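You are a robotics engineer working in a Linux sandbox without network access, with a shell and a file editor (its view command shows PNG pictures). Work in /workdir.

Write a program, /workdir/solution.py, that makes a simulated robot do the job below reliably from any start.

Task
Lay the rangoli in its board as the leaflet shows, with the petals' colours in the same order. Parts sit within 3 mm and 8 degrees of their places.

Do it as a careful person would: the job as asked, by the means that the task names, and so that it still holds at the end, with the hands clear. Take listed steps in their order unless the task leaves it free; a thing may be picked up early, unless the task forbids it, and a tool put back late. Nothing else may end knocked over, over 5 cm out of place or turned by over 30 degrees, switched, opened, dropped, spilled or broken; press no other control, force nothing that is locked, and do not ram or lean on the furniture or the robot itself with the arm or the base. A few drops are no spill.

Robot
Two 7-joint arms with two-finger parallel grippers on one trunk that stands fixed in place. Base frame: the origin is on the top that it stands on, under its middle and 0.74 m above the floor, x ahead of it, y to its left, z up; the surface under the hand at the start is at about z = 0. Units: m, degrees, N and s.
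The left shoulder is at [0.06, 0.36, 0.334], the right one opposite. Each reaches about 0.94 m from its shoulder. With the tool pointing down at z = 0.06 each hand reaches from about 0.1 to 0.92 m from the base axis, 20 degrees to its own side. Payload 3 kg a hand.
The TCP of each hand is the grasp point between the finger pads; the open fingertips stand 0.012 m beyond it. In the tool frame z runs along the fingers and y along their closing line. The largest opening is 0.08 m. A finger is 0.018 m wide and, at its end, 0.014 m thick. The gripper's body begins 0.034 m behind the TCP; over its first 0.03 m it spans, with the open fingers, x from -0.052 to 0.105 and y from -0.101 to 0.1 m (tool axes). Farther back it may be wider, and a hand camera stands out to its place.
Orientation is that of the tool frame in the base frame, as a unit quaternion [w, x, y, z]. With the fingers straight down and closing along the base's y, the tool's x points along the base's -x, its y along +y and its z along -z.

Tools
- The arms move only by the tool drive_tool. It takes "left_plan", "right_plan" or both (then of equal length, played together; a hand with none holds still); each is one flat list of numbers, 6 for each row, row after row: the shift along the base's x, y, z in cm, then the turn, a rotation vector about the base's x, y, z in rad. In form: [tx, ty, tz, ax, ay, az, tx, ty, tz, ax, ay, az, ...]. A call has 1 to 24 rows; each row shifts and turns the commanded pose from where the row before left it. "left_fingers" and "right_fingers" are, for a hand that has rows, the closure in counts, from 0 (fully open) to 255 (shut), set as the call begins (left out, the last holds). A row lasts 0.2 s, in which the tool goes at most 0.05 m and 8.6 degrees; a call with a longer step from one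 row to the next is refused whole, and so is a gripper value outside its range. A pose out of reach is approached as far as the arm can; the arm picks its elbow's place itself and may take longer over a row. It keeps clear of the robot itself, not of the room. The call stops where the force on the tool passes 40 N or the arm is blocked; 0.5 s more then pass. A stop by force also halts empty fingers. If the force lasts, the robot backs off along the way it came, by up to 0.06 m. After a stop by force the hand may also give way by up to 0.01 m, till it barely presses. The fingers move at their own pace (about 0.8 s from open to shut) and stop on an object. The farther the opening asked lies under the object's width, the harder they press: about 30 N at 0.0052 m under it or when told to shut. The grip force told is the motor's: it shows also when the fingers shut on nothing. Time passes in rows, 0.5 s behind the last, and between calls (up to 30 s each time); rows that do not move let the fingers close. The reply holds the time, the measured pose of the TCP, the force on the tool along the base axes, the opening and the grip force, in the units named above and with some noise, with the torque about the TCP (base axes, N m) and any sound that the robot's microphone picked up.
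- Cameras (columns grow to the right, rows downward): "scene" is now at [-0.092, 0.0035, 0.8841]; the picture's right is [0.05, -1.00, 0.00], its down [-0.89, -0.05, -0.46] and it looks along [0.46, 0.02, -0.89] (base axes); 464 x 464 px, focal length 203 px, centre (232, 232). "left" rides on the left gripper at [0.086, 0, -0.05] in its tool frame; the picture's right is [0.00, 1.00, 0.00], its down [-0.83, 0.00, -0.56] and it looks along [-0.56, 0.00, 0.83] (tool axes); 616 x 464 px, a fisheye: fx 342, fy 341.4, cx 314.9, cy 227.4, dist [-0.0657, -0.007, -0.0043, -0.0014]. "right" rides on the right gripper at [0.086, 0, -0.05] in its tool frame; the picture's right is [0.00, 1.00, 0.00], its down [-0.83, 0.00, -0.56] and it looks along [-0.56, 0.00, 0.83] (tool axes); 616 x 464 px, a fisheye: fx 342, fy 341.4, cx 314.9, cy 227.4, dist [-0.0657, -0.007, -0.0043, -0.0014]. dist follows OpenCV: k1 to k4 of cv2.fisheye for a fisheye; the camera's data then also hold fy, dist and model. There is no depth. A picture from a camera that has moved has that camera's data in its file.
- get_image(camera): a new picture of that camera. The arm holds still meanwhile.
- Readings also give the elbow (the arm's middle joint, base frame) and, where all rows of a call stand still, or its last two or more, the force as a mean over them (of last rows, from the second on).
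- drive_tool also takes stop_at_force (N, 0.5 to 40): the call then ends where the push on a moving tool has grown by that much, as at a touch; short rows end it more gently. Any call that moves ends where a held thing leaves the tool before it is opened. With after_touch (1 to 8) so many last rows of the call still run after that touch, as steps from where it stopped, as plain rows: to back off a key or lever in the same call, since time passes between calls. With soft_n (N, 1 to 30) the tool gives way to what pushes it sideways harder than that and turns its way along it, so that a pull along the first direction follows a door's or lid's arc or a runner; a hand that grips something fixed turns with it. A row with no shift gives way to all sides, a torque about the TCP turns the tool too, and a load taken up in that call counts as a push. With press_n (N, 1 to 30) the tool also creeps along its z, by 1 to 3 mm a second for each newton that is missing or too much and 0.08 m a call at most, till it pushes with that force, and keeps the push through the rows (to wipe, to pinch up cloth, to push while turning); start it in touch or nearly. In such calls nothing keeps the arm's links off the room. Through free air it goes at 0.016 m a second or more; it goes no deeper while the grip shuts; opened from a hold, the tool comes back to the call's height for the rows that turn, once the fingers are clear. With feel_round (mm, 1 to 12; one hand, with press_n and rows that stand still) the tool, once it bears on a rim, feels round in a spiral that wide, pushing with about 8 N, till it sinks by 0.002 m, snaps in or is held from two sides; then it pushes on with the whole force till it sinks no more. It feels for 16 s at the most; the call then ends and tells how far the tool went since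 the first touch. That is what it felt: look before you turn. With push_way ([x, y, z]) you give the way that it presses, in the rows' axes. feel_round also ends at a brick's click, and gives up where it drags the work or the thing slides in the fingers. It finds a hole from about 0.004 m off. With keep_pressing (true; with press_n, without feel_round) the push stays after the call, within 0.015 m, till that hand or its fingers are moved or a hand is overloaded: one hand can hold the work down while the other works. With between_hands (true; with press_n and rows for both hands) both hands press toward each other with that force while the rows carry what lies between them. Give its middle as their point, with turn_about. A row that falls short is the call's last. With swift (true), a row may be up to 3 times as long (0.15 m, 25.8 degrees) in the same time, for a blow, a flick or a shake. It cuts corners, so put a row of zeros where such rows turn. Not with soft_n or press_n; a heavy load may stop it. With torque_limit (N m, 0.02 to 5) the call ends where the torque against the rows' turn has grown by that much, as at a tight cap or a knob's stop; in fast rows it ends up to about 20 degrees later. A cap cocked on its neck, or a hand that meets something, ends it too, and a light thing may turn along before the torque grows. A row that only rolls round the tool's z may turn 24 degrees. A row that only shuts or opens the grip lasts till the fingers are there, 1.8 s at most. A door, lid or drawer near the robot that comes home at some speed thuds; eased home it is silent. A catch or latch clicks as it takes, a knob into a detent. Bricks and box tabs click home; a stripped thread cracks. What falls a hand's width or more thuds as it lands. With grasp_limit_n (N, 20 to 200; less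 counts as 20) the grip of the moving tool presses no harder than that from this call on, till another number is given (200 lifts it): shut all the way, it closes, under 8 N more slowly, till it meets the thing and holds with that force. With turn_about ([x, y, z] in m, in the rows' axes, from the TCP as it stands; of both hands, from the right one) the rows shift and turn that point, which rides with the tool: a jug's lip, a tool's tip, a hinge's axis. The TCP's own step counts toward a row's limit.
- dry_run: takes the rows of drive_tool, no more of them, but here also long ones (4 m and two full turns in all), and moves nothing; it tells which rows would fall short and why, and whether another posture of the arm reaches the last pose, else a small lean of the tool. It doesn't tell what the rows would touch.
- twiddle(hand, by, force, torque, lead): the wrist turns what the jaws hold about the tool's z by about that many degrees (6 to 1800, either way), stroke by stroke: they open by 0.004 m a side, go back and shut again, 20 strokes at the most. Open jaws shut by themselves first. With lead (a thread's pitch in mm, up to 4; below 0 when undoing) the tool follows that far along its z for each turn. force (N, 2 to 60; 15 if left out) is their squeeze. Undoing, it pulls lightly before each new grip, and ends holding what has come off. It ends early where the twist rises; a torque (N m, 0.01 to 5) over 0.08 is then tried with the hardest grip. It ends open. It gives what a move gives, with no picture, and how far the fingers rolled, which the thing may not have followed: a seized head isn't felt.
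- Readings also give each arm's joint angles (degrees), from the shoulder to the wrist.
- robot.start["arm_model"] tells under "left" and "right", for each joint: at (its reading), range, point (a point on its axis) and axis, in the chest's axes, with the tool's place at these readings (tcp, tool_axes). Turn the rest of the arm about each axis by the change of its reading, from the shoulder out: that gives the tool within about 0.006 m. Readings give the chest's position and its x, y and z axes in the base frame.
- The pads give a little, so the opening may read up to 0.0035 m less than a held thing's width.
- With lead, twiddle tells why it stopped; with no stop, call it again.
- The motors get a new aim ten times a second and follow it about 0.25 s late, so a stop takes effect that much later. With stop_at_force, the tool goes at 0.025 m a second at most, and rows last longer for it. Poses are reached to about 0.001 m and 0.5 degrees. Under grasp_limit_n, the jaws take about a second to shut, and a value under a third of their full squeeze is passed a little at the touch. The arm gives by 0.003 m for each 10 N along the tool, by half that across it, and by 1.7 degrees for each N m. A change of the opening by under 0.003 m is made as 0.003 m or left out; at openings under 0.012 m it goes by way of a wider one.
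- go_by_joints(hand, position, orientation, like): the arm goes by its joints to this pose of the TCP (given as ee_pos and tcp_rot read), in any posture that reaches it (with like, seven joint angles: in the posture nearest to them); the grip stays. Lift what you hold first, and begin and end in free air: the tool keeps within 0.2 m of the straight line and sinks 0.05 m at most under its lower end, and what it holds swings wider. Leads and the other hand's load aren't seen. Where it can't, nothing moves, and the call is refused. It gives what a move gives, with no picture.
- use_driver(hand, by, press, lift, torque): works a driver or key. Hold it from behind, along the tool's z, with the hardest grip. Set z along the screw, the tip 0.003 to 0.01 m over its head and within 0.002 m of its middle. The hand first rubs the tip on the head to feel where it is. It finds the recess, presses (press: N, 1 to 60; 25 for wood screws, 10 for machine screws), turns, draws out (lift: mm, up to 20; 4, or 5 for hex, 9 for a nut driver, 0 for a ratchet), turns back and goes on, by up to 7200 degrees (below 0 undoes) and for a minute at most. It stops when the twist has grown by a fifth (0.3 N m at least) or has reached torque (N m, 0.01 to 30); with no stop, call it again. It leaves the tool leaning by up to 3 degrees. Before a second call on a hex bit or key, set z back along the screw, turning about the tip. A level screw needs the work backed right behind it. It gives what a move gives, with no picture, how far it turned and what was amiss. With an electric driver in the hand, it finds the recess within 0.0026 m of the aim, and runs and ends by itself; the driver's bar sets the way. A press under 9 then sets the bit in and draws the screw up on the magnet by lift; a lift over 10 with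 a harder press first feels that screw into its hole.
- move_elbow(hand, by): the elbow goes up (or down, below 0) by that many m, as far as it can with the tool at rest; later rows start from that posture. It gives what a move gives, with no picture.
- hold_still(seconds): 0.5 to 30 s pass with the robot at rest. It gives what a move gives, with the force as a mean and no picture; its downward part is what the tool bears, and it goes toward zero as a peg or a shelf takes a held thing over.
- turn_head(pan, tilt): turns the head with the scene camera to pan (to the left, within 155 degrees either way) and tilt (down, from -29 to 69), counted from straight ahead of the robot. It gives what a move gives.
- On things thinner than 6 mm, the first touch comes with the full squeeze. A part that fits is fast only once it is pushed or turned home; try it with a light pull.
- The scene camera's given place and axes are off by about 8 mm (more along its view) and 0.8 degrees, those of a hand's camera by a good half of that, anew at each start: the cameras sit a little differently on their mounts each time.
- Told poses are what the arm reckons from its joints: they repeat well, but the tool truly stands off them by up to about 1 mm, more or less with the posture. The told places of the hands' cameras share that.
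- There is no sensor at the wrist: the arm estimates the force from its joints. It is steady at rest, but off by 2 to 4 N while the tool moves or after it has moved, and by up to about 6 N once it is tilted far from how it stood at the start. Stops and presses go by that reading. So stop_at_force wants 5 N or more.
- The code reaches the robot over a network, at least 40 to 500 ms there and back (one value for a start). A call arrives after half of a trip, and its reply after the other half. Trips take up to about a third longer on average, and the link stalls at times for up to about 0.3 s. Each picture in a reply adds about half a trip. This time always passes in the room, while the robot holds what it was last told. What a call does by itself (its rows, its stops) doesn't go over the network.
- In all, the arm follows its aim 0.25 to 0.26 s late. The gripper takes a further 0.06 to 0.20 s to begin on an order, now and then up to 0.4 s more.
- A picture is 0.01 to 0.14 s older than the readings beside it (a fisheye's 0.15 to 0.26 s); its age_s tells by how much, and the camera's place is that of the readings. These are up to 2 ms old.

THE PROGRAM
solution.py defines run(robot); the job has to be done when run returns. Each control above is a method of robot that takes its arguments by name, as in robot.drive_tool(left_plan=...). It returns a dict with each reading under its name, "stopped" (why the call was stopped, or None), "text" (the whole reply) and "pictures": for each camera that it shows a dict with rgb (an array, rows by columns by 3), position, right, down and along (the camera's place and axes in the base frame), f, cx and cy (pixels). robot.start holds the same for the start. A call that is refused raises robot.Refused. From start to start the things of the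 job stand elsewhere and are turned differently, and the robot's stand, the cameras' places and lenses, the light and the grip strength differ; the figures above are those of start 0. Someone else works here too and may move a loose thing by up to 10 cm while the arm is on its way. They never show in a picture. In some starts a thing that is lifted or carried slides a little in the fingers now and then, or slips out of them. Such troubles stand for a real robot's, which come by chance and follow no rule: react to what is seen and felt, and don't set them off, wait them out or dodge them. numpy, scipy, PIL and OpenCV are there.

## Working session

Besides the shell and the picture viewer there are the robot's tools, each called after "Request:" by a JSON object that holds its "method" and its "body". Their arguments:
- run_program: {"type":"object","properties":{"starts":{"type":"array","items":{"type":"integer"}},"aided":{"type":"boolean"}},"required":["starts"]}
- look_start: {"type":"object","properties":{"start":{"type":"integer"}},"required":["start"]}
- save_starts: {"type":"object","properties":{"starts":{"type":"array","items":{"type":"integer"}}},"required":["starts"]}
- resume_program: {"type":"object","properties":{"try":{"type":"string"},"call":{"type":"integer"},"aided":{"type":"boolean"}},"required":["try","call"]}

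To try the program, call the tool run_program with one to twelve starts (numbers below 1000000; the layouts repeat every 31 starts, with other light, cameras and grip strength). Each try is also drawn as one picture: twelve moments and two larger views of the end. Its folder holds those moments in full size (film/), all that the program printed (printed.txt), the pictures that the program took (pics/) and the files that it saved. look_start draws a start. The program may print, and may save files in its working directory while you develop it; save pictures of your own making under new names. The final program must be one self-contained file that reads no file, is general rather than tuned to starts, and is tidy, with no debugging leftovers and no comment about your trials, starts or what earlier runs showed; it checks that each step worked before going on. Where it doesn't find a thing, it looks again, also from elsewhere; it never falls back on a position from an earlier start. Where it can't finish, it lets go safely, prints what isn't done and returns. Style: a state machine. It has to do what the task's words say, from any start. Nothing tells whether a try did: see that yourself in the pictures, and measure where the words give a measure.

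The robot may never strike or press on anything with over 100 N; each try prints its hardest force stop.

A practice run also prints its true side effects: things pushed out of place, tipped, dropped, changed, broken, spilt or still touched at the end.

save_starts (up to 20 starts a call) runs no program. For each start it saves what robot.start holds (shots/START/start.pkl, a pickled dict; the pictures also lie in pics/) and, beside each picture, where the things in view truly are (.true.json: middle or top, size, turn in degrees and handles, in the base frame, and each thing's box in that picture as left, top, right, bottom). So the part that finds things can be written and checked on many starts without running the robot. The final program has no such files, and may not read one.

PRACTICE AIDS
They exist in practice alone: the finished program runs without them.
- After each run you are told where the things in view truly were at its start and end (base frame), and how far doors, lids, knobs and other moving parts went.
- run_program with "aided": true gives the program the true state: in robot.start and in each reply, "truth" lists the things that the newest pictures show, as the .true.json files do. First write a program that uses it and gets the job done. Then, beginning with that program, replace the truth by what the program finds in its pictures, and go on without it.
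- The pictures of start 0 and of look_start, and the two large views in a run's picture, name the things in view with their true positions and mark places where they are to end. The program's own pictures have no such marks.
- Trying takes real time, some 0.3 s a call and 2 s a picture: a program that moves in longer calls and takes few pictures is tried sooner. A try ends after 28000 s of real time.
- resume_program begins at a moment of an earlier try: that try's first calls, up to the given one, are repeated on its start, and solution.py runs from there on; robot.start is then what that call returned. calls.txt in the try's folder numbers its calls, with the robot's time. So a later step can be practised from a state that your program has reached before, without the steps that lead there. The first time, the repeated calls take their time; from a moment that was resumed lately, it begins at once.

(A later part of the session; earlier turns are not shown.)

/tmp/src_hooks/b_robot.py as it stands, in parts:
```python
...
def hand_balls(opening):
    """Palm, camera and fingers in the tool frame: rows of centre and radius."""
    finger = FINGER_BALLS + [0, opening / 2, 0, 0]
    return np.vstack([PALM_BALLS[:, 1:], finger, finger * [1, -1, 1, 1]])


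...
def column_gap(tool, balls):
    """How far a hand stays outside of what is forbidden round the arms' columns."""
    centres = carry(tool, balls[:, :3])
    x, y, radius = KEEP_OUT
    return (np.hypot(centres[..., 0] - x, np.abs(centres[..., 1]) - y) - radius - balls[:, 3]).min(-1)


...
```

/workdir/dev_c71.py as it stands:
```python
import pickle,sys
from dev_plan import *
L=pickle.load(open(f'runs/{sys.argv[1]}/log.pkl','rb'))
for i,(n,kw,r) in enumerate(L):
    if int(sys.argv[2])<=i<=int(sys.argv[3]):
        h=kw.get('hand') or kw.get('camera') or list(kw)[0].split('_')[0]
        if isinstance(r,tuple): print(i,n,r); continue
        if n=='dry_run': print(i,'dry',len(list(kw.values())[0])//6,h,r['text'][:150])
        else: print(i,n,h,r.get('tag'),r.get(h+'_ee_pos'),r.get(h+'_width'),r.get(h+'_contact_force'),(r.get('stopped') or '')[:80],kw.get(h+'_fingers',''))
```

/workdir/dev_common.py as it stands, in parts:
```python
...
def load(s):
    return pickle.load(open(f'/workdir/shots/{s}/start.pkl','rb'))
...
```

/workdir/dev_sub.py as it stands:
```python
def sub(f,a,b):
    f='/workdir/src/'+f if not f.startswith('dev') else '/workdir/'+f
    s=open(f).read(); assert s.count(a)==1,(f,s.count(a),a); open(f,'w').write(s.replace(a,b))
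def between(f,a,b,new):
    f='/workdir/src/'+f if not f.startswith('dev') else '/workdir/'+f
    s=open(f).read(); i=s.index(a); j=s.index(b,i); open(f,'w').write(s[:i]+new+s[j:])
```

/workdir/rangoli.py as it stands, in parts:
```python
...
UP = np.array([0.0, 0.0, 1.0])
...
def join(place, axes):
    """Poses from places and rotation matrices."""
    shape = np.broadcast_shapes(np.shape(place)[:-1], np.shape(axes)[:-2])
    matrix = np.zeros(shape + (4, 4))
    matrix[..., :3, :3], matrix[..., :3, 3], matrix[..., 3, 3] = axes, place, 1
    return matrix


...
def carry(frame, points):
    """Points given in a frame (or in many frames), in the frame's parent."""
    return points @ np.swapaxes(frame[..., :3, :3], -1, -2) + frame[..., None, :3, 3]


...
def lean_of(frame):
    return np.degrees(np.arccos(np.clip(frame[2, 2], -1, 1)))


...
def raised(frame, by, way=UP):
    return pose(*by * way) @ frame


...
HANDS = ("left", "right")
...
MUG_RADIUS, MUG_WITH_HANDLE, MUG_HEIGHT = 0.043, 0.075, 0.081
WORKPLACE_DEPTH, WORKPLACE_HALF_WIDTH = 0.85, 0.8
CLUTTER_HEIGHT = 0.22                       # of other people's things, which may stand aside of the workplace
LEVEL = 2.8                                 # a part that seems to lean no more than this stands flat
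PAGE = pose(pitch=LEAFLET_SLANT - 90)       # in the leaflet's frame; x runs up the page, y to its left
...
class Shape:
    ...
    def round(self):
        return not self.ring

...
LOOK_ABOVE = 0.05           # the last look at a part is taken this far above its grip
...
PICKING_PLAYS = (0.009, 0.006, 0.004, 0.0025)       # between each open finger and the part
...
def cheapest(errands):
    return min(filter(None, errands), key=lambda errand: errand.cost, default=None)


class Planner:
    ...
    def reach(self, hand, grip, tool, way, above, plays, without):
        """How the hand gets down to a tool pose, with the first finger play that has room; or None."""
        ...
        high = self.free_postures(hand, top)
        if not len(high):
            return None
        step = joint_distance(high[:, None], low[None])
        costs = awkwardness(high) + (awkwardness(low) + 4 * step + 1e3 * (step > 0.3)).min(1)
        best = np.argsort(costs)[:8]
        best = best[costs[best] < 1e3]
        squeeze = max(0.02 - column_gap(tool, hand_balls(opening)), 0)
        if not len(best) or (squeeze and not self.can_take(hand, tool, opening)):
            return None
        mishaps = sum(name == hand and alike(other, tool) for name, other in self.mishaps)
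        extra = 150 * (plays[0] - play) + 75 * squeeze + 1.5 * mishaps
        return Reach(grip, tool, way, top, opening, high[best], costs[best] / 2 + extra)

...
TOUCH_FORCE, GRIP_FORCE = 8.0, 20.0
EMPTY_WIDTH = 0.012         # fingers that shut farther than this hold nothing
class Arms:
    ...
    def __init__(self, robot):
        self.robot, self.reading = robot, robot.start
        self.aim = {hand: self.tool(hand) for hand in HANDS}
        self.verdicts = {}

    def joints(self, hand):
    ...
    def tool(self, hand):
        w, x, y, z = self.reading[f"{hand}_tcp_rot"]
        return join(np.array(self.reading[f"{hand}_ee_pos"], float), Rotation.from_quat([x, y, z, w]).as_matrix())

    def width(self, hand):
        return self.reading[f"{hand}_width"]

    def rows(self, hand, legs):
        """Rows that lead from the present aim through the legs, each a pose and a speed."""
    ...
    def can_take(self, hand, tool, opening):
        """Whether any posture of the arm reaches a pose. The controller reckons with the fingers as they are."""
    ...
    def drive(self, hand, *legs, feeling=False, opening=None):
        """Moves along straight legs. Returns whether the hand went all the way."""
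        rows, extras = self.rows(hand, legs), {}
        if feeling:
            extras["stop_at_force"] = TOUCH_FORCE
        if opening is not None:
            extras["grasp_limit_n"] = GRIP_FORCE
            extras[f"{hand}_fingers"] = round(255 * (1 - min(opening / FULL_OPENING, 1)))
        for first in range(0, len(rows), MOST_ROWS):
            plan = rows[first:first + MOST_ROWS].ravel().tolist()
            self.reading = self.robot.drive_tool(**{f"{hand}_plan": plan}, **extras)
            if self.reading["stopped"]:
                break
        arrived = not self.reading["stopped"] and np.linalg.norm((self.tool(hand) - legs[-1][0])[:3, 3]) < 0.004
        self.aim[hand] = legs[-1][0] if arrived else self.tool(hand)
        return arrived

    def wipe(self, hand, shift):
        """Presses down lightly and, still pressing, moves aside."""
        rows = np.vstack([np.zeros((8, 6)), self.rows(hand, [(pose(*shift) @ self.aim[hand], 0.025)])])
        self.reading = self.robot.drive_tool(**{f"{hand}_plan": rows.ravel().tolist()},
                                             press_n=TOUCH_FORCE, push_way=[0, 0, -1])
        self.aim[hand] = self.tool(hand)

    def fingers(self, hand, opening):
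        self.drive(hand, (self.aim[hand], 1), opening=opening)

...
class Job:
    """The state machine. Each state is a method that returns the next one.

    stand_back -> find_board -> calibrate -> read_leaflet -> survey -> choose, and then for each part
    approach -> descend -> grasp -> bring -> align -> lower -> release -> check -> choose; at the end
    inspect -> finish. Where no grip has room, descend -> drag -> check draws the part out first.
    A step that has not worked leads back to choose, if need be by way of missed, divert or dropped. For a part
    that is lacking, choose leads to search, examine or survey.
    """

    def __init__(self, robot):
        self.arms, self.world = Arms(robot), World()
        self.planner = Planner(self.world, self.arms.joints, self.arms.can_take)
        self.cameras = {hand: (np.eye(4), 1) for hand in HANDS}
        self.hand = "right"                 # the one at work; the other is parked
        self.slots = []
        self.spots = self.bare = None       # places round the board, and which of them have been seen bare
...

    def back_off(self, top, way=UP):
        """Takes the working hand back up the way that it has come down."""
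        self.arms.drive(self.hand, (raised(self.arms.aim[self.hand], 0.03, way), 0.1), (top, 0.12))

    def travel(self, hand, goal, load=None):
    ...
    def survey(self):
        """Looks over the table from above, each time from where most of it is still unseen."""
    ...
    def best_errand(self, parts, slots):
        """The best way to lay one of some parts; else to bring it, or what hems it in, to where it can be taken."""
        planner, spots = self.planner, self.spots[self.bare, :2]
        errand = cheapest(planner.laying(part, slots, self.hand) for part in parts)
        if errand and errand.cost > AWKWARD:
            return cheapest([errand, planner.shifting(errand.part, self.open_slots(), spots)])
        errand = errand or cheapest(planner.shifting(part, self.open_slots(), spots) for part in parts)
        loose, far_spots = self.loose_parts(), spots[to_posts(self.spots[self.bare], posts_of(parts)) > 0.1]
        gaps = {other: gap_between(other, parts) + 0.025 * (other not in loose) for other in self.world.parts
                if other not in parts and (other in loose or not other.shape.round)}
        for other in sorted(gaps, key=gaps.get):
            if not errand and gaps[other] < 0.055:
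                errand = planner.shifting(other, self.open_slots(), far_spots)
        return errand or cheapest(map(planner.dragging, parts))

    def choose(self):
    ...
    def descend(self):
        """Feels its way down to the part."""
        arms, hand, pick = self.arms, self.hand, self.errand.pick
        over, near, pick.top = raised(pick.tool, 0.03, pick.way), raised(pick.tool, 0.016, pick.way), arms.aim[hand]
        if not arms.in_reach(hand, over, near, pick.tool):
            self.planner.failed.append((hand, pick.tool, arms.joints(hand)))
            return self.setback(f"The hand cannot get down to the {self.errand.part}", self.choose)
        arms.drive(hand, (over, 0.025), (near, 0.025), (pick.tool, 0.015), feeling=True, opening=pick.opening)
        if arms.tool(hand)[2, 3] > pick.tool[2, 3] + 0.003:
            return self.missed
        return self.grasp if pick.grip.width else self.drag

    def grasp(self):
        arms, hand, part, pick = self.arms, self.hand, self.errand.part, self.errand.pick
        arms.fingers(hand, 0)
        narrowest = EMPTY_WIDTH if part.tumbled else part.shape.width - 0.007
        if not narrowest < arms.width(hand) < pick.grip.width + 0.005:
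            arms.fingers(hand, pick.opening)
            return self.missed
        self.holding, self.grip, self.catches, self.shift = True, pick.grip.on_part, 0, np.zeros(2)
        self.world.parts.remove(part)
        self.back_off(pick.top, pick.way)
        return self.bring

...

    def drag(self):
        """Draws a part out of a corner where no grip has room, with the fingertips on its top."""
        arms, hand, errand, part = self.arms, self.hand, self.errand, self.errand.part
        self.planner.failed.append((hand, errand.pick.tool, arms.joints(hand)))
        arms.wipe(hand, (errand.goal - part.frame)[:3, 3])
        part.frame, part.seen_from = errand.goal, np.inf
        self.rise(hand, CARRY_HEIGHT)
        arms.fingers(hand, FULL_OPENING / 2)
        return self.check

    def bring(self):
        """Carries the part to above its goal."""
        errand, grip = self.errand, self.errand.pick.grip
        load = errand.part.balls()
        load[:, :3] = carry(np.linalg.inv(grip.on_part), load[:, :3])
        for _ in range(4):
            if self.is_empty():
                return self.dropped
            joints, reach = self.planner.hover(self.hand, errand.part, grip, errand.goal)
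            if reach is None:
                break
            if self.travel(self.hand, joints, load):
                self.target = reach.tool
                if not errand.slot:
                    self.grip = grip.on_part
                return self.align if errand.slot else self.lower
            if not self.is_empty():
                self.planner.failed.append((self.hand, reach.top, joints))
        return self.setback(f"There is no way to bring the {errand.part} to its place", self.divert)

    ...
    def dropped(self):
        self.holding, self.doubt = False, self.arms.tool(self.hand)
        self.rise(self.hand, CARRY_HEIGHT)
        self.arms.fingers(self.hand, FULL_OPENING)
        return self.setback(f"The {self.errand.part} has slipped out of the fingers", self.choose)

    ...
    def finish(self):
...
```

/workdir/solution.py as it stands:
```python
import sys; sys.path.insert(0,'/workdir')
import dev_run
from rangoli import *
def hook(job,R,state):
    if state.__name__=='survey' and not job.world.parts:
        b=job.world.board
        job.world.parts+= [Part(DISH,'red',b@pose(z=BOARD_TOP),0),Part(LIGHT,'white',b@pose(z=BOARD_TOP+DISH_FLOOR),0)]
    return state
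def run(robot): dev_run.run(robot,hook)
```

```bash
cd /workdir; cp /tmp/v4.py solution.py; grep -v "posture off" runs/042_start71/out.txt | cut -c1-200; OMP_NUM_THREADS=1 python dev_c71.py 042_start71 55 110 | cut -c1-250 | awk '/dry/ || /descend|drag|missed|check/' | head -50
```

```text
[0] 0s stand_back
[4] 5s find_board
[5] 6s calibrate
     mounts [array([ 2.3, -3.5, -1.9]), array([-1.6, -0.7,  6.3])] board [ 0.365 -0.25 ]
[26] 42s read_leaflet
The leaflet's petals, anticlockwise: green, yellow, green, yellow, green, yellow, orange, blue, pink, orange, blue, pink
[28] 45s survey
To be laid: green small petal, blue large petal, blue large petal, pink large petal, orange large petal, orange large petal, pink large petal
     mug [0.676 0.285 0.081] bare 336 parts 14
[76] 107s survey
To be laid: green small petal, yellow small petal, yellow small petal, blue large petal, blue large petal, pink large petal, orange large petal, orange large petal, pink large petal
     mug [0.675 0.287 0.081] bare 351 parts 14
[108] 165s yellow small petal [ 0.314 -0.223] left -> [ 0.2  -0.09] tilt 0 [ 66.  35.  -0. 106.   0.  38.  38.]
The yellow small petal lies in its place already
[112] 177s yellow small petal [ 0.416 -0.223] left -> [ 0.2  -0.09] tilt 0 [59. 41. -0. 95.  0. 43. 89.]
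The yellow small petal lies in its place already
[135] 201s survey
To be laid: green small petal, blue large petal, blue large petal, pink large petal, orange large petal, orange large petal, pink large petal
     mug [0.676 0.287 0.081] bare 358 parts 14
[187] 272s survey
To be laid: green small petal, blue large petal, blue large petal, orange large petal, pink large petal, orange large petal, pink large petal
     mug [0.675 0.286 0.081] bare 362 parts 14
[247] 350s survey
To be laid: green small petal, blue large petal, orange large petal, pink large petal, pink large petal, blue large petal, orange large petal
     mug [0.675 0.286 0.081] bare 365 parts 14
[314] 437s survey
GIVING UP a part is missing or out of reach
     mug [0.675 0.286 0.081] bare 365 parts 14
[314] 437s finish
Not laid: green small petal at -120 degrees, orange large petal at 30 degrees, blue large petal at 90 degrees, pink large petal at 150 degrees, orange large petal at -150 degrees, blue large petal at 
clock 845.6 calls 317 setbacks 2 440s
55 dry 1 left left hand would fall short: row 1 (row 1: the arm would meet the robot's body; short by 0.03 m and 8.0 degrees; no clear posture reaches the last pose
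56 dry 1 left left hand would fall short: row 1 (row 1: the arm would meet the robot's body; short by 0.02 m and 6.0 degrees; no clear posture reaches the last pose
57 dry 1 left left hand would fall short: row 1 (row 1: the arm would meet the robot's body; short by 0.024 m and 7.0 degrees; no clear posture reaches the last pos
58 dry 1 left left hand would fall short: row 1 (row 1: the arm would meet the robot's body; short by 0.026 m and 7.0 degrees; no clear posture reaches the last pos
60 dry 1 left left hand would fall short: row 1 (row 1: the arm would meet the robot's body; short by 0.013 m and 4.0 degrees; no clear posture reaches the last pos
62 dry 1 left left hand would fall short: row 1 (row 1: the arm would meet the robot's body; short by 0.016 m and 4.0 degrees; no clear posture reaches the last pos
64 dry 1 left left hand would fall short: row 1 (row 1: the arm would meet the robot's body; short by 0.029 m and 8.0 degrees; no clear posture reaches the last pos
65 dry 1 left left hand would fall short: row 1 (row 1: the arm would meet the robot's body; short by 0.029 m and 8.0 degrees; no clear posture reaches the last pos
66 dry 1 left left hand would fall short: row 1 (row 1: the arm would meet the robot's body; short by 0.016 m and 4.0 degrees; no clear posture reaches the last pos
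67 dry 1 left left hand would fall short: row 1 (row 1: the arm would meet the robot's body; short by 0.028 m and 7.0 degrees; no clear posture reaches the last pos
68 dry 1 left left hand would fall short: row 1 (row 1: the arm would meet the robot's body; short by 0.022 m and 6.0 degrees; no clear posture reaches the last pos
69 dry 1 left left hand would fall short: row 1 (row 1: the arm would meet the robot's body; short by 0.023 m and 6.0 degrees; no clear posture reaches the last pos
70 dry 1 left left hand would fall short: row 1 (row 1: the arm would meet the robot's body; short by 0.01 m and 3.0 degrees; no clear posture reaches the last pose
71 dry 1 left left hand would fall short: row 1 (row 1: the arm would meet the robot's body; short by 0.02 m and 5.0 degrees; no clear posture reaches the last pose
72 dry 1 left left hand would fall short: row 1 (row 1: the arm would meet the robot's body; short by 0.016 m and 5.0 degrees; no clear posture reaches the last pos
73 dry 1 left left hand would fall short: row 1 (row 1: the arm would meet the robot's body; short by 0.016 m and 4.0 degrees; no clear posture reaches the last pos
74 dry 1 left left hand would fall short: row 1 (row 1: the arm would meet the robot's body; short by 0.024 m and 6.0 degrees; no clear posture reaches the last pos
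75 dry 1 left every row is in reach
76 dry 1 left left hand would fall short: row 1 (row 1: the arm would meet the robot's body; short by 0.011 m and 3.0 degrees; no clear posture reaches the last pos
```

```bash
cd /workdir; cat > /tmp/d1.py <<'EOF'
import pickle
from dev_moved import *
L=pickle.load(open('runs/042_start71/log.pkl','rb'))
# poses asked for, and the verdicts
last=None; rows=[]
for i,(n,kw,r) in enumerate(L):
    if isinstance(r,tuple): continue
    if n=='dry_run':
        h=list(kw)[0].split('_')[0]; p=np.reshape(kw[h+'_plan'],(-1,6))
        if len(p)==1 and last:
            w,x,y,z=last[h+'_tcp_rot']; R0=Rotation.from_quat([x,y,z,w]); T=join(np.array(last[h+'_ee_pos'])+p[0,:3]/100,(Rotation.from_rotvec(p[0,3:])*R0).as_matrix())
            ok="fall short" not in r['text'] or "another posture" in r['text']
            rows.append((i,h,ok,T,last[h+'_width']))
    elif 'left_ee_pos' in r: last=r
for i,h,ok,T,wd in rows:
    if i<135 or ok: print(i,h,ok,(T[:3,3]*1e3).round(),'tilt',round(180-lean_of(T)),'cam up' if T[2,0]>0 else 'cam low','lean dir',round(np.degrees(np.arctan2(-T[1,2],-T[0,2]))),'w',wd,'gap %.1f'%(1e3*column_gap(T,hand_balls(wd))),'d %.0f'%(1e3*np.hypot(T[0,3]-.06,T[1,3]+.36)))
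EOF
OMP_NUM_THREADS=1 python - < /tmp/d1.py | head -70; cat src/b_robot.py | sed -n 75,130p
```

```text
55 left False [ 151. -279.   19.] tilt 24 cam low lean dir 68 w 0.0471 gap -6.8 d 122
56 left False [ 151. -279.   18.] tilt 30 cam low lean dir 68 w 0.0471 gap -3.0 d 122
57 left False [ 153. -276.   19.] tilt 24 cam low lean dir 68 w 0.0471 gap -3.3 d 125
58 left False [ 151. -276.   19.] tilt 24 cam low lean dir 78 w 0.0471 gap -5.4 d 124
60 left False [ 153. -276.   18.] tilt 30 cam low lean dir 68 w 0.0601 gap 0.0 d 125
62 left False [ 151. -276.   18.] tilt 30 cam low lean dir 78 w 0.046 gap -5.6 d 124
64 left False [ 153. -292.   37.] tilt 32 cam low lean dir 66 w 0.0 gap -4.5 d 115
65 left False [ 154. -292.   37.] tilt 32 cam low lean dir 74 w 0.0 gap -4.1 d 116
66 left False [ 155. -291.   37.] tilt 38 cam low lean dir 74 w 0.0 gap -1.5 d 117
67 left False [ 155. -291.   37.] tilt 38 cam low lean dir 82 w 0.0 gap -6.5 d 118
68 left False [ 155. -288.   37.] tilt 32 cam low lean dir 66 w 0.0 gap -1.1 d 119
69 left False [ 155. -289.   37.] tilt 32 cam low lean dir 74 w 0.0 gap -1.0 d 119
70 left False [ 156. -287.   37.] tilt 38 cam low lean dir 74 w 0.0 gap 1.7 d 120
71 left False [ 156. -287.   37.] tilt 38 cam low lean dir 82 w 0.0 gap -2.5 d 120
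72 left False [ 157. -285.   37.] tilt 32 cam low lean dir 66 w 0.0 gap 2.4 d 122
73 left False [ 156. -285.   37.] tilt 32 cam low lean dir 74 w 0.0 gap 2.2 d 122
74 left False [ 156. -285.   37.] tilt 32 cam low lean dir 82 w 0.0 gap -4.7 d 122
75 left True [ 157. -283.   37.] tilt 38 cam low lean dir 74 w 0.0 gap 4.9 d 124
76 left False [ 156. -283.   37.] tilt 38 cam low lean dir 82 w 0.0 gap 1.5 d 123
117 left False [ 149. -280.   18.] tilt 30 cam low lean dir 69 w 0.0471 gap -5.1 d 120
118 left False [ 150. -276.   18.] tilt 24 cam low lean dir 69 w 0.0471 gap -5.7 d 123
119 left False [ 150. -276.   18.] tilt 30 cam low lean dir 69 w 0.0471 gap -1.2 d 123
121 left False [ 151. -293.   36.] tilt 32 cam low lean dir 67 w 0.0 gap -6.9 d 113
122 left False [ 152. -293.   36.] tilt 32 cam low lean dir 75 w 0.0 gap -6.4 d 114
123 left False [ 152. -291.   36.] tilt 38 cam low lean dir 67 w 0.0 gap -3.4 d 115
124 left False [ 153. -292.   36.] tilt 38 cam low lean dir 75 w 0.0 gap -3.6 d 115
125 left False [ 153. -289.   36.] tilt 32 cam low lean dir 67 w 0.0 gap -3.5 d 117
126 left False [ 153. -289.   36.] tilt 32 cam low lean dir 75 w 0.0 gap -3.3 d 117
127 left False [ 154. -288.   36.] tilt 38 cam low lean dir 67 w 0.0 gap 0.1 d 118
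128 left False [ 154. -288.   36.] tilt 38 cam low lean dir 75 w 0.0 gap -0.4 d 118
129 left False [ 154. -288.   36.] tilt 38 cam low lean dir 83 w 0.0 gap -4.4 d 118
130 left False [ 154. -285.   36.] tilt 32 cam low lean dir 67 w 0.0 gap -0.0 d 120
131 left False [ 154. -285.   36.] tilt 32 cam low lean dir 75 w 0.0 gap -0.2 d 120
132 left False [ 154. -285.   36.] tilt 32 cam low lean dir 83 w 0.0 gap -6.6 d 120
133 left True [ 155. -284.   36.] tilt 38 cam low lean dir 67 w 0.0 gap 3.7 d 122
134 left False [ 155. -284.   36.] tilt 38 cam low lean dir 75 w 0.0 gap 2.8 d 122
245 left True [ 156. -282.   36.] tilt 38 cam low lean dir 66 w 0.0 gap 5.5 d 123
246 left True [ 155. -282.   36.] tilt 38 cam low lean dir 74 w 0.0 gap 4.6 d 123
    x6, y6, z6 = np.moveaxis(tool[:3, :3] @ spin(2, -side * last), -1, 0)
    wrist = tool[:3, 3] - TOOL_LENGTH * z6 + WRIST_OFFSET * x6 - SHOULDER[hand]
    upper, fore = np.hypot(UPPER_ARM, ELBOW_OFFSET), np.hypot(FOREARM, ELBOW_OFFSET)
    found = []
    with np.errstate(invalid="ignore", divide="ignore"):
        q4 = (np.arccos(((wrist ** 2).sum(1) - upper ** 2 - fore ** 2) / (2 * upper * fore))
              + np.arctan2(ELBOW_OFFSET, UPPER_ARM) + np.arctan2(ELBOW_OFFSET, FOREARM))
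        along = ELBOW_OFFSET * np.sin(q4) + FOREARM + UPPER_ARM * np.cos(q4)
        across = ELBOW_OFFSET * (np.cos(q4) - 1) - UPPER_ARM * np.sin(q4)
        a, b = (wrist * z6).sum(1), -(wrist * x6).sum(1)
        for branch in (-1, 1):
            q6 = np.arctan2(b, a) + branch * np.arccos(along / np.hypot(a, b))
            z4 = np.cos(q6)[:, None] * z6 - np.sin(q6)[:, None] * x6
            x4 = (wrist - along[:, None] * z4) / across[:, None]
            y4 = np.cross(z4, x4)
            q5 = np.arctan2(-(y6 * x4).sum(1), (y6 * y4).sum(1))
            z3 = np.cos(q4)[:, None] * z4 - np.sin(q4)[:, None] * x4
            x3 = np.cross(y4, z3)
            for flip in (1, -1):
                found.append(np.degrees(np.stack([
                    side * np.arctan2(flip * z3[:, 1], flip * z3[:, 0]), flip * np.arccos(z3[:, 2]),
                    side * np.arctan2(flip * y4[:, 2], -flip * x3[:, 2]), q4, side * q5,
                    (q6 + np.pi / 2) % (2 * np.pi) - np.pi / 2, np.radians(last)], -1)))
        found = np.vstack(found)
        return found[((found >= JOINT_LOW) & (found <= JOINT_HIGH)).all(1)]


def awkwardness(joints):
    """0 for an upright elbow and a plain wrist; it grows with twist and near the joints' stops."""
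    room = np.minimum(joints - JOINT_LOW, JOINT_HIGH - joints)
    return ((np.clip(1 - room / 14, 0, None) ** 2).sum(-1) * 1.5
            + np.abs(joints[..., 4]) / 60 + np.abs(joints[..., 2]) / 90)


def joint_distance(first, second):
    return np.linalg.norm((first - second) * [1.5, 1.5, 1, 1.2, 0.8, 0.8, 0.5], axis=-1) / 150


def column_gap(tool, balls):
    """How far a hand stays outside of what is forbidden round the arms' columns."""
    centres = carry(tool, balls[:, :3])
    x, y, radius = KEEP_OUT
    return (np.hypot(centres[..., 0] - x, np.abs(centres[..., 1]) - y) - radius - balls[:, 3]).min(-1)


def to_trunk(points):
    """Distance from the arms' feet and the head's pole."""
    mirrored = np.concatenate([points[..., :1], np.abs(points[..., 1:2]), points[..., 2:]], -1)
    pole_x = -0.01 - 0.14 * np.clip(points[..., 2] - 0.1, 0, None)
    return np.min([to_posts(mirrored, [(0.06, 0.36, 0.072, 0.06), (0.06, 0.36, 0.06, 0.14), (0, 0, 0.05, 0.07)]),
                   to_box(mirrored, (-0.095, 0.265, 0), (0.06, 0.455, 0.03)),
                   to_box(mirrored, (-0.095, 0.295, 0), (0.05, 0.425, 0.11)),
                   to_box(points, (-0.06, -0.03, 0.07), (0.065, 0.03, 0.115)),
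                   np.hypot(points[..., 0] - pole_x, points[..., 1]) - 0.03], 0)
```

```bash
cd /workdir; cat >> /tmp/d1.py <<'EOF'
print('---')
def cg(T,op):
    b=hand_balls(op); C=carry(T,b[:,:3]); return (np.minimum(np.linalg.norm(np.abs(C)*[0,1,0]+C*[1,0,1]-[.06,.36,.082],axis=1)-.108,np.hypot(C[:,0]-.06,abs(C[:,1])-.36)-.08)-b[:,3]).min()
print(sorted((round(1e3*cg(T,wd),1),ok) for i,h,ok,T,wd in rows)[-25:])
EOF
OMP_NUM_THREADS=1 python - < /tmp/d1.py | sed -n '/---/,$p' | sed 's/np.float64//g'; diff -r /tmp/src_v4b src | grep -c '^[<>]'; grep -n "KEEP_OUT" src/*.py; sed -n 1,50p src/b_robot.py
```

```text
---
[((-3.9), False), ((-3.8), False), ((-3.7), False), ((-3.7), False), ((-3.6), False), ((-3.4), False), ((-3.3), False), ((-3.3), False), ((-3.1), False), ((-2.1), False), ((-1.6), False), ((-0.7), False), ((-0.7), False), ((-0.2), False), ((-0.1), False), ((0.3), False), ((0.4), False), ((1.1), False), ((1.9), True), ((2.5), False), ((2.6), False), ((3.2), True), ((3.3), False), ((3.6), True), ((3.9), True)]
186
src/b_robot.py:14:KEEP_OUT = (0.065, 0.353, 0.092)                    # x, y and radius round a column that the controller forbids
src/b_robot.py:116:    x, y, radius = KEEP_OUT
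src/e_planner.py:5:COLUMN_LEEWAY = 0.007       # so far into KEEP_OUT, the controller may still let a hand go
# ---------------------------------------------------------------- the robot's build

HANDS = ("left", "right")
OTHER = {"left": "right", "right": "left"}
MIRROR = {"left": -1, "right": 1}
SHOULDER = {"left": np.array([0.06, 0.36, 0.334]), "right": np.array([0.06, -0.36, 0.334])}
UPPER_ARM, ELBOW_OFFSET, FOREARM, WRIST_OFFSET, TOOL_LENGTH = 0.316, 0.0825, 0.384, 0.088, 0.207
JOINT_LOW = np.array([-135, -92, -120, 25, -157, -24, -202.0])
JOINT_HIGH = np.array([135, 92, 120, 167.5, 157, 172, 112.0])
FULL_OPENING, FINGERTIP, FINGER_HALF_WIDTH, PALM_DEPTH = 0.08, 0.0124, 0.009, 0.031
DOWNWARD = np.diag([-1.0, 1.0, -1.0, 1.0])          # tool axes with the camera on the -x side
CAMERA_ON_TOOL = np.array([0.086, 0.0, -0.05])
SIGHT_LINE = spin(1, -25.0)[:, 2]                   # through the middle of what the fingers leave of its picture
KEEP_OUT = (0.065, 0.353, 0.092)                    # x, y and radius round a column that the controller forbids


def beads(link, first, last, radius, count):
    return [(link, *centre, radius) for centre in np.linspace(first, last, count)]


# The body as balls: link number, centre in that link's axes, radius.
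LINK_BALLS = np.array(
    beads(0, (0, 0, -0.19), (0, 0, -0.07), 0.058, 4) + beads(0, (0, -0.03, 0), (0, -0.072, 0), 0.058, 2)
    + beads(1, (0, 0.03, 0), (0, 0.072, 0), 0.058, 2) + beads(1, (0, 0, 0.08), (0, 0, 0.2), 0.058, 4)
    + beads(2, (-0.0825, 0, -0.08), (0, 0.03, 0), 0.056, 3) + [(2, 0, 0.058, 0, 0.053)]
    + beads(3, (0, -0.02, 0), (0, -0.058, 0), 0.053, 2) + beads(3, (-0.06, -0.01, 0.05), (-0.0825, 0, 0.11), 0.056, 2)
    + beads(4, (0, 0, -0.23), (0, 0.02, -0.19), 0.055, 2) + beads(4, (0, 0.065, -0.15), (0, 0.085, -0.06), 0.035, 3)
    + beads(4, (0, 0.03, 0), (0, 0.08, 0), 0.05, 2)
    + [(5, 0, -0.005, 0, 0.048)] + beads(5, (-0.088, 0, -0.04), (-0.088, 0, 0.04), 0.047, 3))
PALM_BALLS = np.array(
    [(6, 0, 0, -0.135, 0.046), (6, 0.06, 0, -0.084, 0.012), (6, 0.093, 0, -0.067, 0.024)]
    + beads(6, (0, -0.07, -0.125), (0, 0.07, -0.125), 0.028, 2)
    + beads(6, (0, -0.078, -0.082), (0, 0.078, -0.082), 0.029, 5)
    + beads(6, (0, -0.083, -0.054), (0, 0.083, -0.054), 0.022, 9)
    + beads(6, (-0.036, 0, -0.058), (-0.036, 0, -0.075), 0.02, 2))
BODY_BALLS = np.vstack([LINK_BALLS, PALM_BALLS])
BALL_LINK, BALL_RADIUS = BODY_BALLS[:, 0].astype(int), BODY_BALLS[:, 4]
FOLDING_PAIRS = np.nonzero(BALL_LINK[None] - np.maximum(BALL_LINK, 1)[:, None] >= 3)
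FINGER_BALLS = np.array([(x, y, z, 0.004) for x in (-0.006, 0.006) for y in (0.004, 0.011) for z in (0.0084, -0.001)]
                        + [(0, 0.012, -0.014, 0.01), (0, 0.015, -0.027, 0.012)])


def hand_balls(opening):
    """Palm, camera and fingers in the tool frame: rows of centre and radius."""
    finger = FINGER_BALLS + [0, opening / 2, 0, 0]
    return np.vstack([PALM_BALLS[:, 1:], finger, finger * [1, -1, 1, 1]])


def link_frames(hand, joints):
    """Poses of the seven links; the last is the tool's."""
```

```bash
cd /workdir; cat > dev_moved3.py <<'EOF'
import dev_moved
from dev_moved import *
import rangoli
def can(h,T,op):
    b=hand_balls(op); C=carry(T,b[:,:3]); return (np.minimum(np.linalg.norm(np.abs(C)*[0,1,0]+C*[1,0,1]-[.06,.36,.082],axis=1)-.108,np.hypot(C[:,0]-.06,abs(C[:,1])-.36)-.08)-b[:,3]).min()>.002
dev_moved.can=can
C,R=pickle.load(open('/tmp/moved0.pkl','rb'))
F=[c for c in C if np.hypot(c[2][0,3]-.065,abs(c[2][1,3])-.353)<.14]
print(len(C),len(F))
def run(name,F):
    with Pool() as pool: R2=pool.map(solve,F,1)
    ok=[r[0] is True for r in R2]; print(name,sum(ok),'of',len(F),flush=True); return ok
if __name__=='__main__':
    drag=Planner.dragging; pr=Planner.pick_reach
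    Planner.dragging=lambda s,p:None; rangoli.COLUMN_LEEWAY=0
    Planner.pick_reach=lambda s,hand,part,grip: s.reach(hand,grip,part.frame@grip.on_part,UP,LOOK_ABOVE,PICKING_PLAYS,[part])
    ok=run('plain',F); F=[c for c,o in zip(F,ok) if not o]
    Planner.pick_reach=pr; ok=run('+way',F); F=[c for c,o in zip(F,ok) if not o]
    rangoli.COLUMN_LEEWAY=.007; ok=run('+leeway',F); F=[c for c,o in zip(F,ok) if not o]
    Planner.dragging=drag; ok=run('+drag',F)
EOF
time OMP_NUM_THREADS=1 timeout 570 python dev_moved3.py
```

```text
300 106
plain 66 of 106
+way 0 of 40
+leeway 0 of 40
real	9m30.014s
user	17m52.234s
sys	0m11.294s
```

```bash
cd /workdir; cp -r src /tmp/src_drag; diff -ru /tmp/src_v4b src | grep -v '^ ' | cut -c1-150 | grep -v "^+" | head -80; grep -n "def raised" -A4 src/a_geometry.py
```

```text
diff -ru /tmp/src_v4b/a_geometry.py src/a_geometry.py
--- /tmp/src_v4b/a_geometry.py	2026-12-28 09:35:28.948777491 +0000
@@ -18,6 +18,9 @@
@@ -65,8 +68,8 @@
-def raised(frame, by):
-    return pose(z=by) @ frame
diff -ru /tmp/src_v4b/c_things.py src/c_things.py
--- /tmp/src_v4b/c_things.py	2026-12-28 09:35:28.948882051 +0000
@@ -8,7 +8,8 @@
-WORKPLACE_HALF_WIDTH, CLUTTER_HEIGHT = 0.8, 0.22        # farther aside of the board, other people's things may stand
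@@ -143,15 +144,15 @@
-        return np.minimum(to_posts(points, posts), points[..., 2] - self.unknown_below)
-    def hand_gap(self, tool, balls, without=()):
-        """Clearance of the hand at tool poses; below 0 it is too near to something."""
-        margin = np.where(radius > 0.015, 0.003, 0.001)
-        gap = np.min([self.to_low(centres, without) - margin, self.to_tall(centres) - 0.008, trunk], 0)
-        return np.minimum((gap - radius).min(-1), column_gap(tool, balls))
diff -ru /tmp/src_v4b/e_planner.py src/e_planner.py
--- /tmp/src_v4b/e_planner.py	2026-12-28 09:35:28.948676301 +0000
@@ -2,17 +2,19 @@
-    width: float
@@ -21,6 +23,7 @@
@@ -77,6 +80,28 @@
@@ -134,15 +159,14 @@
-    def reach(self, hand, grip, tool, above, plays, without):
-        column = np.array([tool, raised(tool, 0.012), raised(tool, above - 0.02)])
-            opening = min(grip.width + 2 * play, FULL_OPENING)
-            gap = self.world.hand_gap(column, hand_balls(opening), without).min()
-            if gap >= 0:
@@ -150,7 +174,7 @@
-        tops = pose(*aside.T) @ raised(tool, above)
@@ -160,19 +184,25 @@
-        if not len(best) or (squeeze and not self.can_take(hand, tool)):
-        return Reach(grip, tool, top, opening, high[best], costs[best] / 2 + extra)
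-        return self.reach(hand, grip, part.frame @ grip.on_part, LOOK_ABOVE, PICKING_PLAYS, [part])
-        return self.reach(hand, grip, tool, max(CARRY_HEIGHT - tool[2, 3], 0.06), (0.004, 0.002), (part, *beneath))
@@ -251,6 +281,27 @@
diff -ru /tmp/src_v4b/g_parts.py src/g_parts.py
--- /tmp/src_v4b/g_parts.py	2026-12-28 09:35:28.948865031 +0000
@@ -289,7 +289,8 @@
-    places = places[view.sees(places, world) & (np.linalg.norm(places - world.board[:3, 3], axis=1) > 2 * BOARD_RADIUS)]
diff -ru /tmp/src_v4b/h_arms.py src/h_arms.py
--- /tmp/src_v4b/h_arms.py	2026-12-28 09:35:28.948829421 +0000
@@ -2,6 +2,7 @@
@@ -37,10 +38,13 @@
-    def can_take(self, hand, tool):
-        """Whether any posture of the arm reaches a pose."""
-        key = hand, tool.round(3).tobytes()
@@ -62,6 +66,13 @@
diff -ru /tmp/src_v4b/i_job.py src/i_job.py
--- /tmp/src_v4b/i_job.py	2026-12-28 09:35:28.948896961 +0000
@@ -3,7 +3,6 @@
-EMPTY_WIDTH = 0.012
@@ -16,9 +15,10 @@
-    approach -> grasp -> bring -> align -> lower -> release -> check -> choose; at the end inspect -> finish.
-    A step that has not worked leads back to choose, if need be by way of divert or dropped. For a part that is
-    lacking, choose leads to search, examine or survey.
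@@ -62,6 +62,10 @@
@@ -323,7 +327,7 @@
-        return errand
@@ -350,7 +354,7 @@
-            return self.grasp
@@ -362,32 +366,51 @@
-        return self.grasp
-        top = arms.aim[hand]
-        if not arms.in_reach(hand, pick.tool):
-            self.planner.failed.append((hand, pick.tool, arms.joints(hand)))
-            return self.setback(f"The hand cannot get down to the {part}", self.choose)
-        arms.drive(hand, (raised(pick.tool, 0.03), 0.025), (raised(pick.tool, 0.016), 0.025), (pick.tool, 0.015),
-                   feeling=True, opening=pick.opening)
-        if arms.tool(hand)[2, 3] < pick.tool[2, 3] + 0.003:
-            arms.fingers(hand, 0)
-            narrowest = EMPTY_WIDTH if part.tumbled else part.shape.width - 0.007
-            if narrowest < arms.width(hand) < pick.grip.width + 0.005:
-                self.holding, self.grip, self.catches, self.shift = True, pick.grip.on_part, 0, np.zeros(2)
-                self.world.parts.remove(part)
-                arms.drive(hand, (raised(arms.aim[hand], 0.03), 0.1), (top, 0.12))
-                return self.bring
-        arms.drive(hand, (raised(arms.aim[hand], 0.03), 0.1), (top, 0.12))
-        self.planner.failed.append((hand, pick.tool, arms.joints(hand)))
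71:def raised(frame, by, way=UP):
72-    return pose(*by * way) @ frame
73-
74-
75-def moved_to(frame, spot, turn):
```

```bash
cd /workdir; cp /tmp/src_v4b/a_geometry.py /tmp/src_v4b/c_things.py /tmp/src_v4b/e_planner.py src/; cat > /tmp/e4.py <<'EOF'
from dev_sub import *
sub('c_things.py','''WORKPLACE_HALF_WIDTH, CLUTTER_HEIGHT = 0.8, 0.22        # farther aside of the board, other people's things may stand
''','''WORKPLACE_DEPTH, WORKPLACE_HALF_WIDTH = 0.85, 0.8
CLUTTER_HEIGHT = 0.22                       # of other people's things, which may stand aside of the workplace
''')
sub('e_planner.py','self.can_take(hand, tool))','self.can_take(hand, tool, opening))')
between('h_arms.py','    def wipe(','    def fingers(','')
sub('i_job.py','''    approach -> descend -> grasp -> bring -> align -> lower -> release -> check -> choose; at the end
    inspect -> finish. Where no grip has room, descend -> drag -> check draws the part out first.
    A step that has not worked leads back to choose, if need be by way of missed, divert or dropped. For a part
    that is lacking, choose leads to search, examine or survey.
''','''    approach -> descend -> grasp -> bring -> align -> lower -> release -> check -> choose; at the end
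    inspect -> finish. A step that has not worked leads back to choose, if need be by way of missed, divert or
    dropped. For a part that is lacking, choose leads to search, examine or survey.
''')
sub('i_job.py','''    def back_off(self, top, way=UP):
        """Takes the working hand back up the way that it has come down."""
        self.arms.drive(self.hand, (raised(self.arms.aim[self.hand], 0.03, way), 0.1), (top, 0.12))
''','''    def back_off(self, top):
        """Takes the working hand back up to where it has come down from."""
        self.arms.drive(self.hand, (raised(self.arms.aim[self.hand], 0.03), 0.1), (top, 0.12))
''')
sub('i_job.py','        return errand or cheapest(map(planner.dragging, parts))\n','        return errand\n')
sub('i_job.py','raised(pick.tool, 0.03, pick.way), raised(pick.tool, 0.016, pick.way)','raised(pick.tool, 0.03), raised(pick.tool, 0.016)')
sub('i_job.py','''        if arms.tool(hand)[2, 3] > pick.tool[2, 3] + 0.003:
            return self.missed
        return self.grasp if pick.grip.width else self.drag
''','''        return self.grasp if arms.tool(hand)[2, 3] < pick.tool[2, 3] + 0.003 else self.missed
''')
s=open('src/i_job.py').read().replace('self.back_off(pick.top, pick.way)','self.back_off(pick.top)'); open('src/i_job.py','w').write(s)
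between('i_job.py','    def drag(self):','    def bring(self):','')
EOF
python /tmp/e4.py; sh build.sh; awk 'length>120' rangoli.py; python -m pyflakes rangoli.py 2>/dev/null; diff /tmp/v4.py rangoli.py; grep -n "UP\b" rangoli.py
```

```text
252c252,253
< WORKPLACE_HALF_WIDTH, CLUTTER_HEIGHT = 0.8, 0.22        # farther aside of the board, other people's things may stand
---
> WORKPLACE_DEPTH, WORKPLACE_HALF_WIDTH = 0.85, 0.8
> CLUTTER_HEIGHT = 0.22                       # of other people's things, which may stand aside of the workplace
655c656
<         if not len(best) or (squeeze and not self.can_take(hand, tool)):
---
>         if not len(best) or (squeeze and not self.can_take(hand, tool, opening)):
1047c1048
<     return pose(*change[:6]), board @ pose(*change[6:])
---
>     return pose(*change[:6]), levelled(board @ pose(*change[6:]))
1380c1381,1382
<     places = places[view.sees(places, world) & (np.linalg.norm(places - world.board[:3, 3], axis=1) > 2 * BOARD_RADIUS)]
---
>     off_board = np.linalg.norm(places - world.board[:3, 3], axis=1) > 2 * BOARD_RADIUS
>     places = places[view.sees(places, world) & off_board & (places[:, 0] < WORKPLACE_DEPTH)]
1485a1488
> EMPTY_WIDTH = 0.012         # fingers that shut farther than this hold nothing
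1521,1523c1524,1526
<     def can_take(self, hand, tool):
<         """Whether any posture of the arm reaches a pose."""
<         key = hand, tool.round(3).tobytes()
---
>     def can_take(self, hand, tool, opening):
>         """Whether any posture of the arm reaches a pose. The controller reckons with the fingers as they are."""
>         key = hand, tool.round(3).tobytes(), round(opening, 3)
1524a1528,1530
>             gripping = self.reading[f"{hand}_grasp_force"] > GRIP_FORCE / 4 and self.width(hand) > EMPTY_WIDTH
>             if not gripping and abs(self.width(hand) - opening) > 0.005:
>                 self.fingers(hand, opening)
1585d1590
< EMPTY_WIDTH = 0.012
1598,1600c1603,1605
<     approach -> grasp -> bring -> align -> lower -> release -> check -> choose; at the end inspect -> finish.
<     A step that has not worked leads back to choose, if need be by way of divert or dropped. For a part that is
<     lacking, choose leads to search, examine or survey.
---
>     approach -> descend -> grasp -> bring -> align -> lower -> release -> check -> choose; at the end
>     inspect -> finish. A step that has not worked leads back to choose, if need be by way of missed, divert or
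>     dropped. For a part that is lacking, choose leads to search, examine or survey.
1643a1649,1652
>     def back_off(self, top):
>         """Takes the working hand back up to where it has come down from."""
>         self.arms.drive(self.hand, (raised(self.arms.aim[self.hand], 0.03), 0.1), (top, 0.12))
> 
1898c1907,1908
<         loose = self.loose_parts()
---
>         errand = errand or cheapest(planner.shifting(part, self.open_slots(), spots) for part in parts)
>         loose, far_spots = self.loose_parts(), spots[to_posts(self.spots[self.bare], posts_of(parts)) > 0.1]
1901,1902c1911,1913
<         for group in (parts, *([other] for other in sorted(gaps, key=gaps.get) if gaps[other] < 0.055)):
<             errand = errand or cheapest(planner.shifting(part, self.open_slots(), spots) for part in group)
---
>         for other in sorted(gaps, key=gaps.get):
>             if not errand and gaps[other] < 0.055:
>                 errand = planner.shifting(other, self.open_slots(), far_spots)
1930c1941
<             return self.grasp
---
>             return self.descend
1942c1953,1963
<         return self.grasp
---
>         return self.descend
> 
>     def descend(self):
>         """Feels its way down to the part."""
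>         arms, hand, pick = self.arms, self.hand, self.errand.pick
>         over, near, pick.top = raised(pick.tool, 0.03), raised(pick.tool, 0.016), arms.aim[hand]
>         if not arms.in_reach(hand, over, near, pick.tool):
>             self.planner.failed.append((hand, pick.tool, arms.joints(hand)))
>             return self.setback(f"The hand cannot get down to the {self.errand.part}", self.choose)
>         arms.drive(hand, (over, 0.025), (near, 0.025), (pick.tool, 0.015), feeling=True, opening=pick.opening)
>         return self.grasp if arms.tool(hand)[2, 3] < pick.tool[2, 3] + 0.003 else self.missed
1946,1959c1967,1969
<         top = arms.aim[hand]
<         if not arms.in_reach(hand, pick.tool):
<             self.planner.failed.append((hand, pick.tool, arms.joints(hand)))
<             return self.setback(f"The hand cannot get down to the {part}", self.choose)
<         arms.drive(hand, (raised(pick.tool, 0.03), 0.025), (raised(pick.tool, 0.016), 0.025), (pick.tool, 0.015),
<                    feeling=True, opening=pick.opening)
<         if arms.tool(hand)[2, 3] < pick.tool[2, 3] + 0.003:
<             arms.fingers(hand, 0)
<             narrowest = EMPTY_WIDTH if part.tumbled else part.shape.width - 0.007
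<             if narrowest < arms.width(hand) < pick.grip.width + 0.005:
<                 self.holding, self.grip, self.catches, self.shift = True, pick.grip.on_part, 0, np.zeros(2)
<                 self.world.parts.remove(part)
<                 arms.drive(hand, (raised(arms.aim[hand], 0.03), 0.1), (top, 0.12))
<                 return self.bring
---
>         arms.fingers(hand, 0)
>         narrowest = EMPTY_WIDTH if part.tumbled else part.shape.width - 0.007
>         if not narrowest < arms.width(hand) < pick.grip.width + 0.005:
1961,1962c1971,1980
<         arms.drive(hand, (raised(arms.aim[hand], 0.03), 0.1), (top, 0.12))
<         self.planner.failed.append((hand, pick.tool, arms.joints(hand)))
---
>             return self.missed
>         self.holding, self.grip, self.catches, self.shift = True, pick.grip.on_part, 0, np.zeros(2)
>         self.world.parts.remove(part)
>         self.back_off(pick.top)
>         return self.bring
> 
>     def missed(self):
>         part, pick = self.errand.part, self.errand.pick
>         self.back_off(pick.top)
>         self.planner.failed.append((self.hand, pick.tool, self.arms.joints(self.hand)))
2030c2048
<         arms.drive(hand, (raised(arms.aim[hand], 0.03), 0.08), (top, 0.12))
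---
>         self.back_off(top)
```

```bash
cd /workdir; cat > /tmp/e5.py <<'EOF'
from dev_sub import *
sub('h_arms.py','''            gripping = self.reading[f"{hand}_grasp_force"] > GRIP_FORCE / 4 and self.width(hand) > EMPTY_WIDTH
            if not gripping and abs(self.width(hand) - opening) > 0.005:
''','''            if not self.gripping[hand] and abs(self.width(hand) - opening) > 0.005:
''')
sub('h_arms.py','''        self.verdicts = {}
''','''        self.gripping = dict.fromkeys(HANDS, False)
        self.verdicts = {}
''')
sub('h_arms.py','''            extras["grasp_limit_n"] = GRIP_FORCE
''','''            self.gripping[hand] = opening == 0
            extras["grasp_limit_n"] = GRIP_FORCE
''')
EOF
python /tmp/e5.py; sh build.sh; awk 'length>120' rangoli.py; python -c "import ast;ast.parse(open('rangoli.py').read())"; cp rangoli.py solution.py; cp rangoli.py /tmp/v5.py; cp -r src /tmp/src_v5; wc -l solution.py
```

```text
2118 solution.py
```

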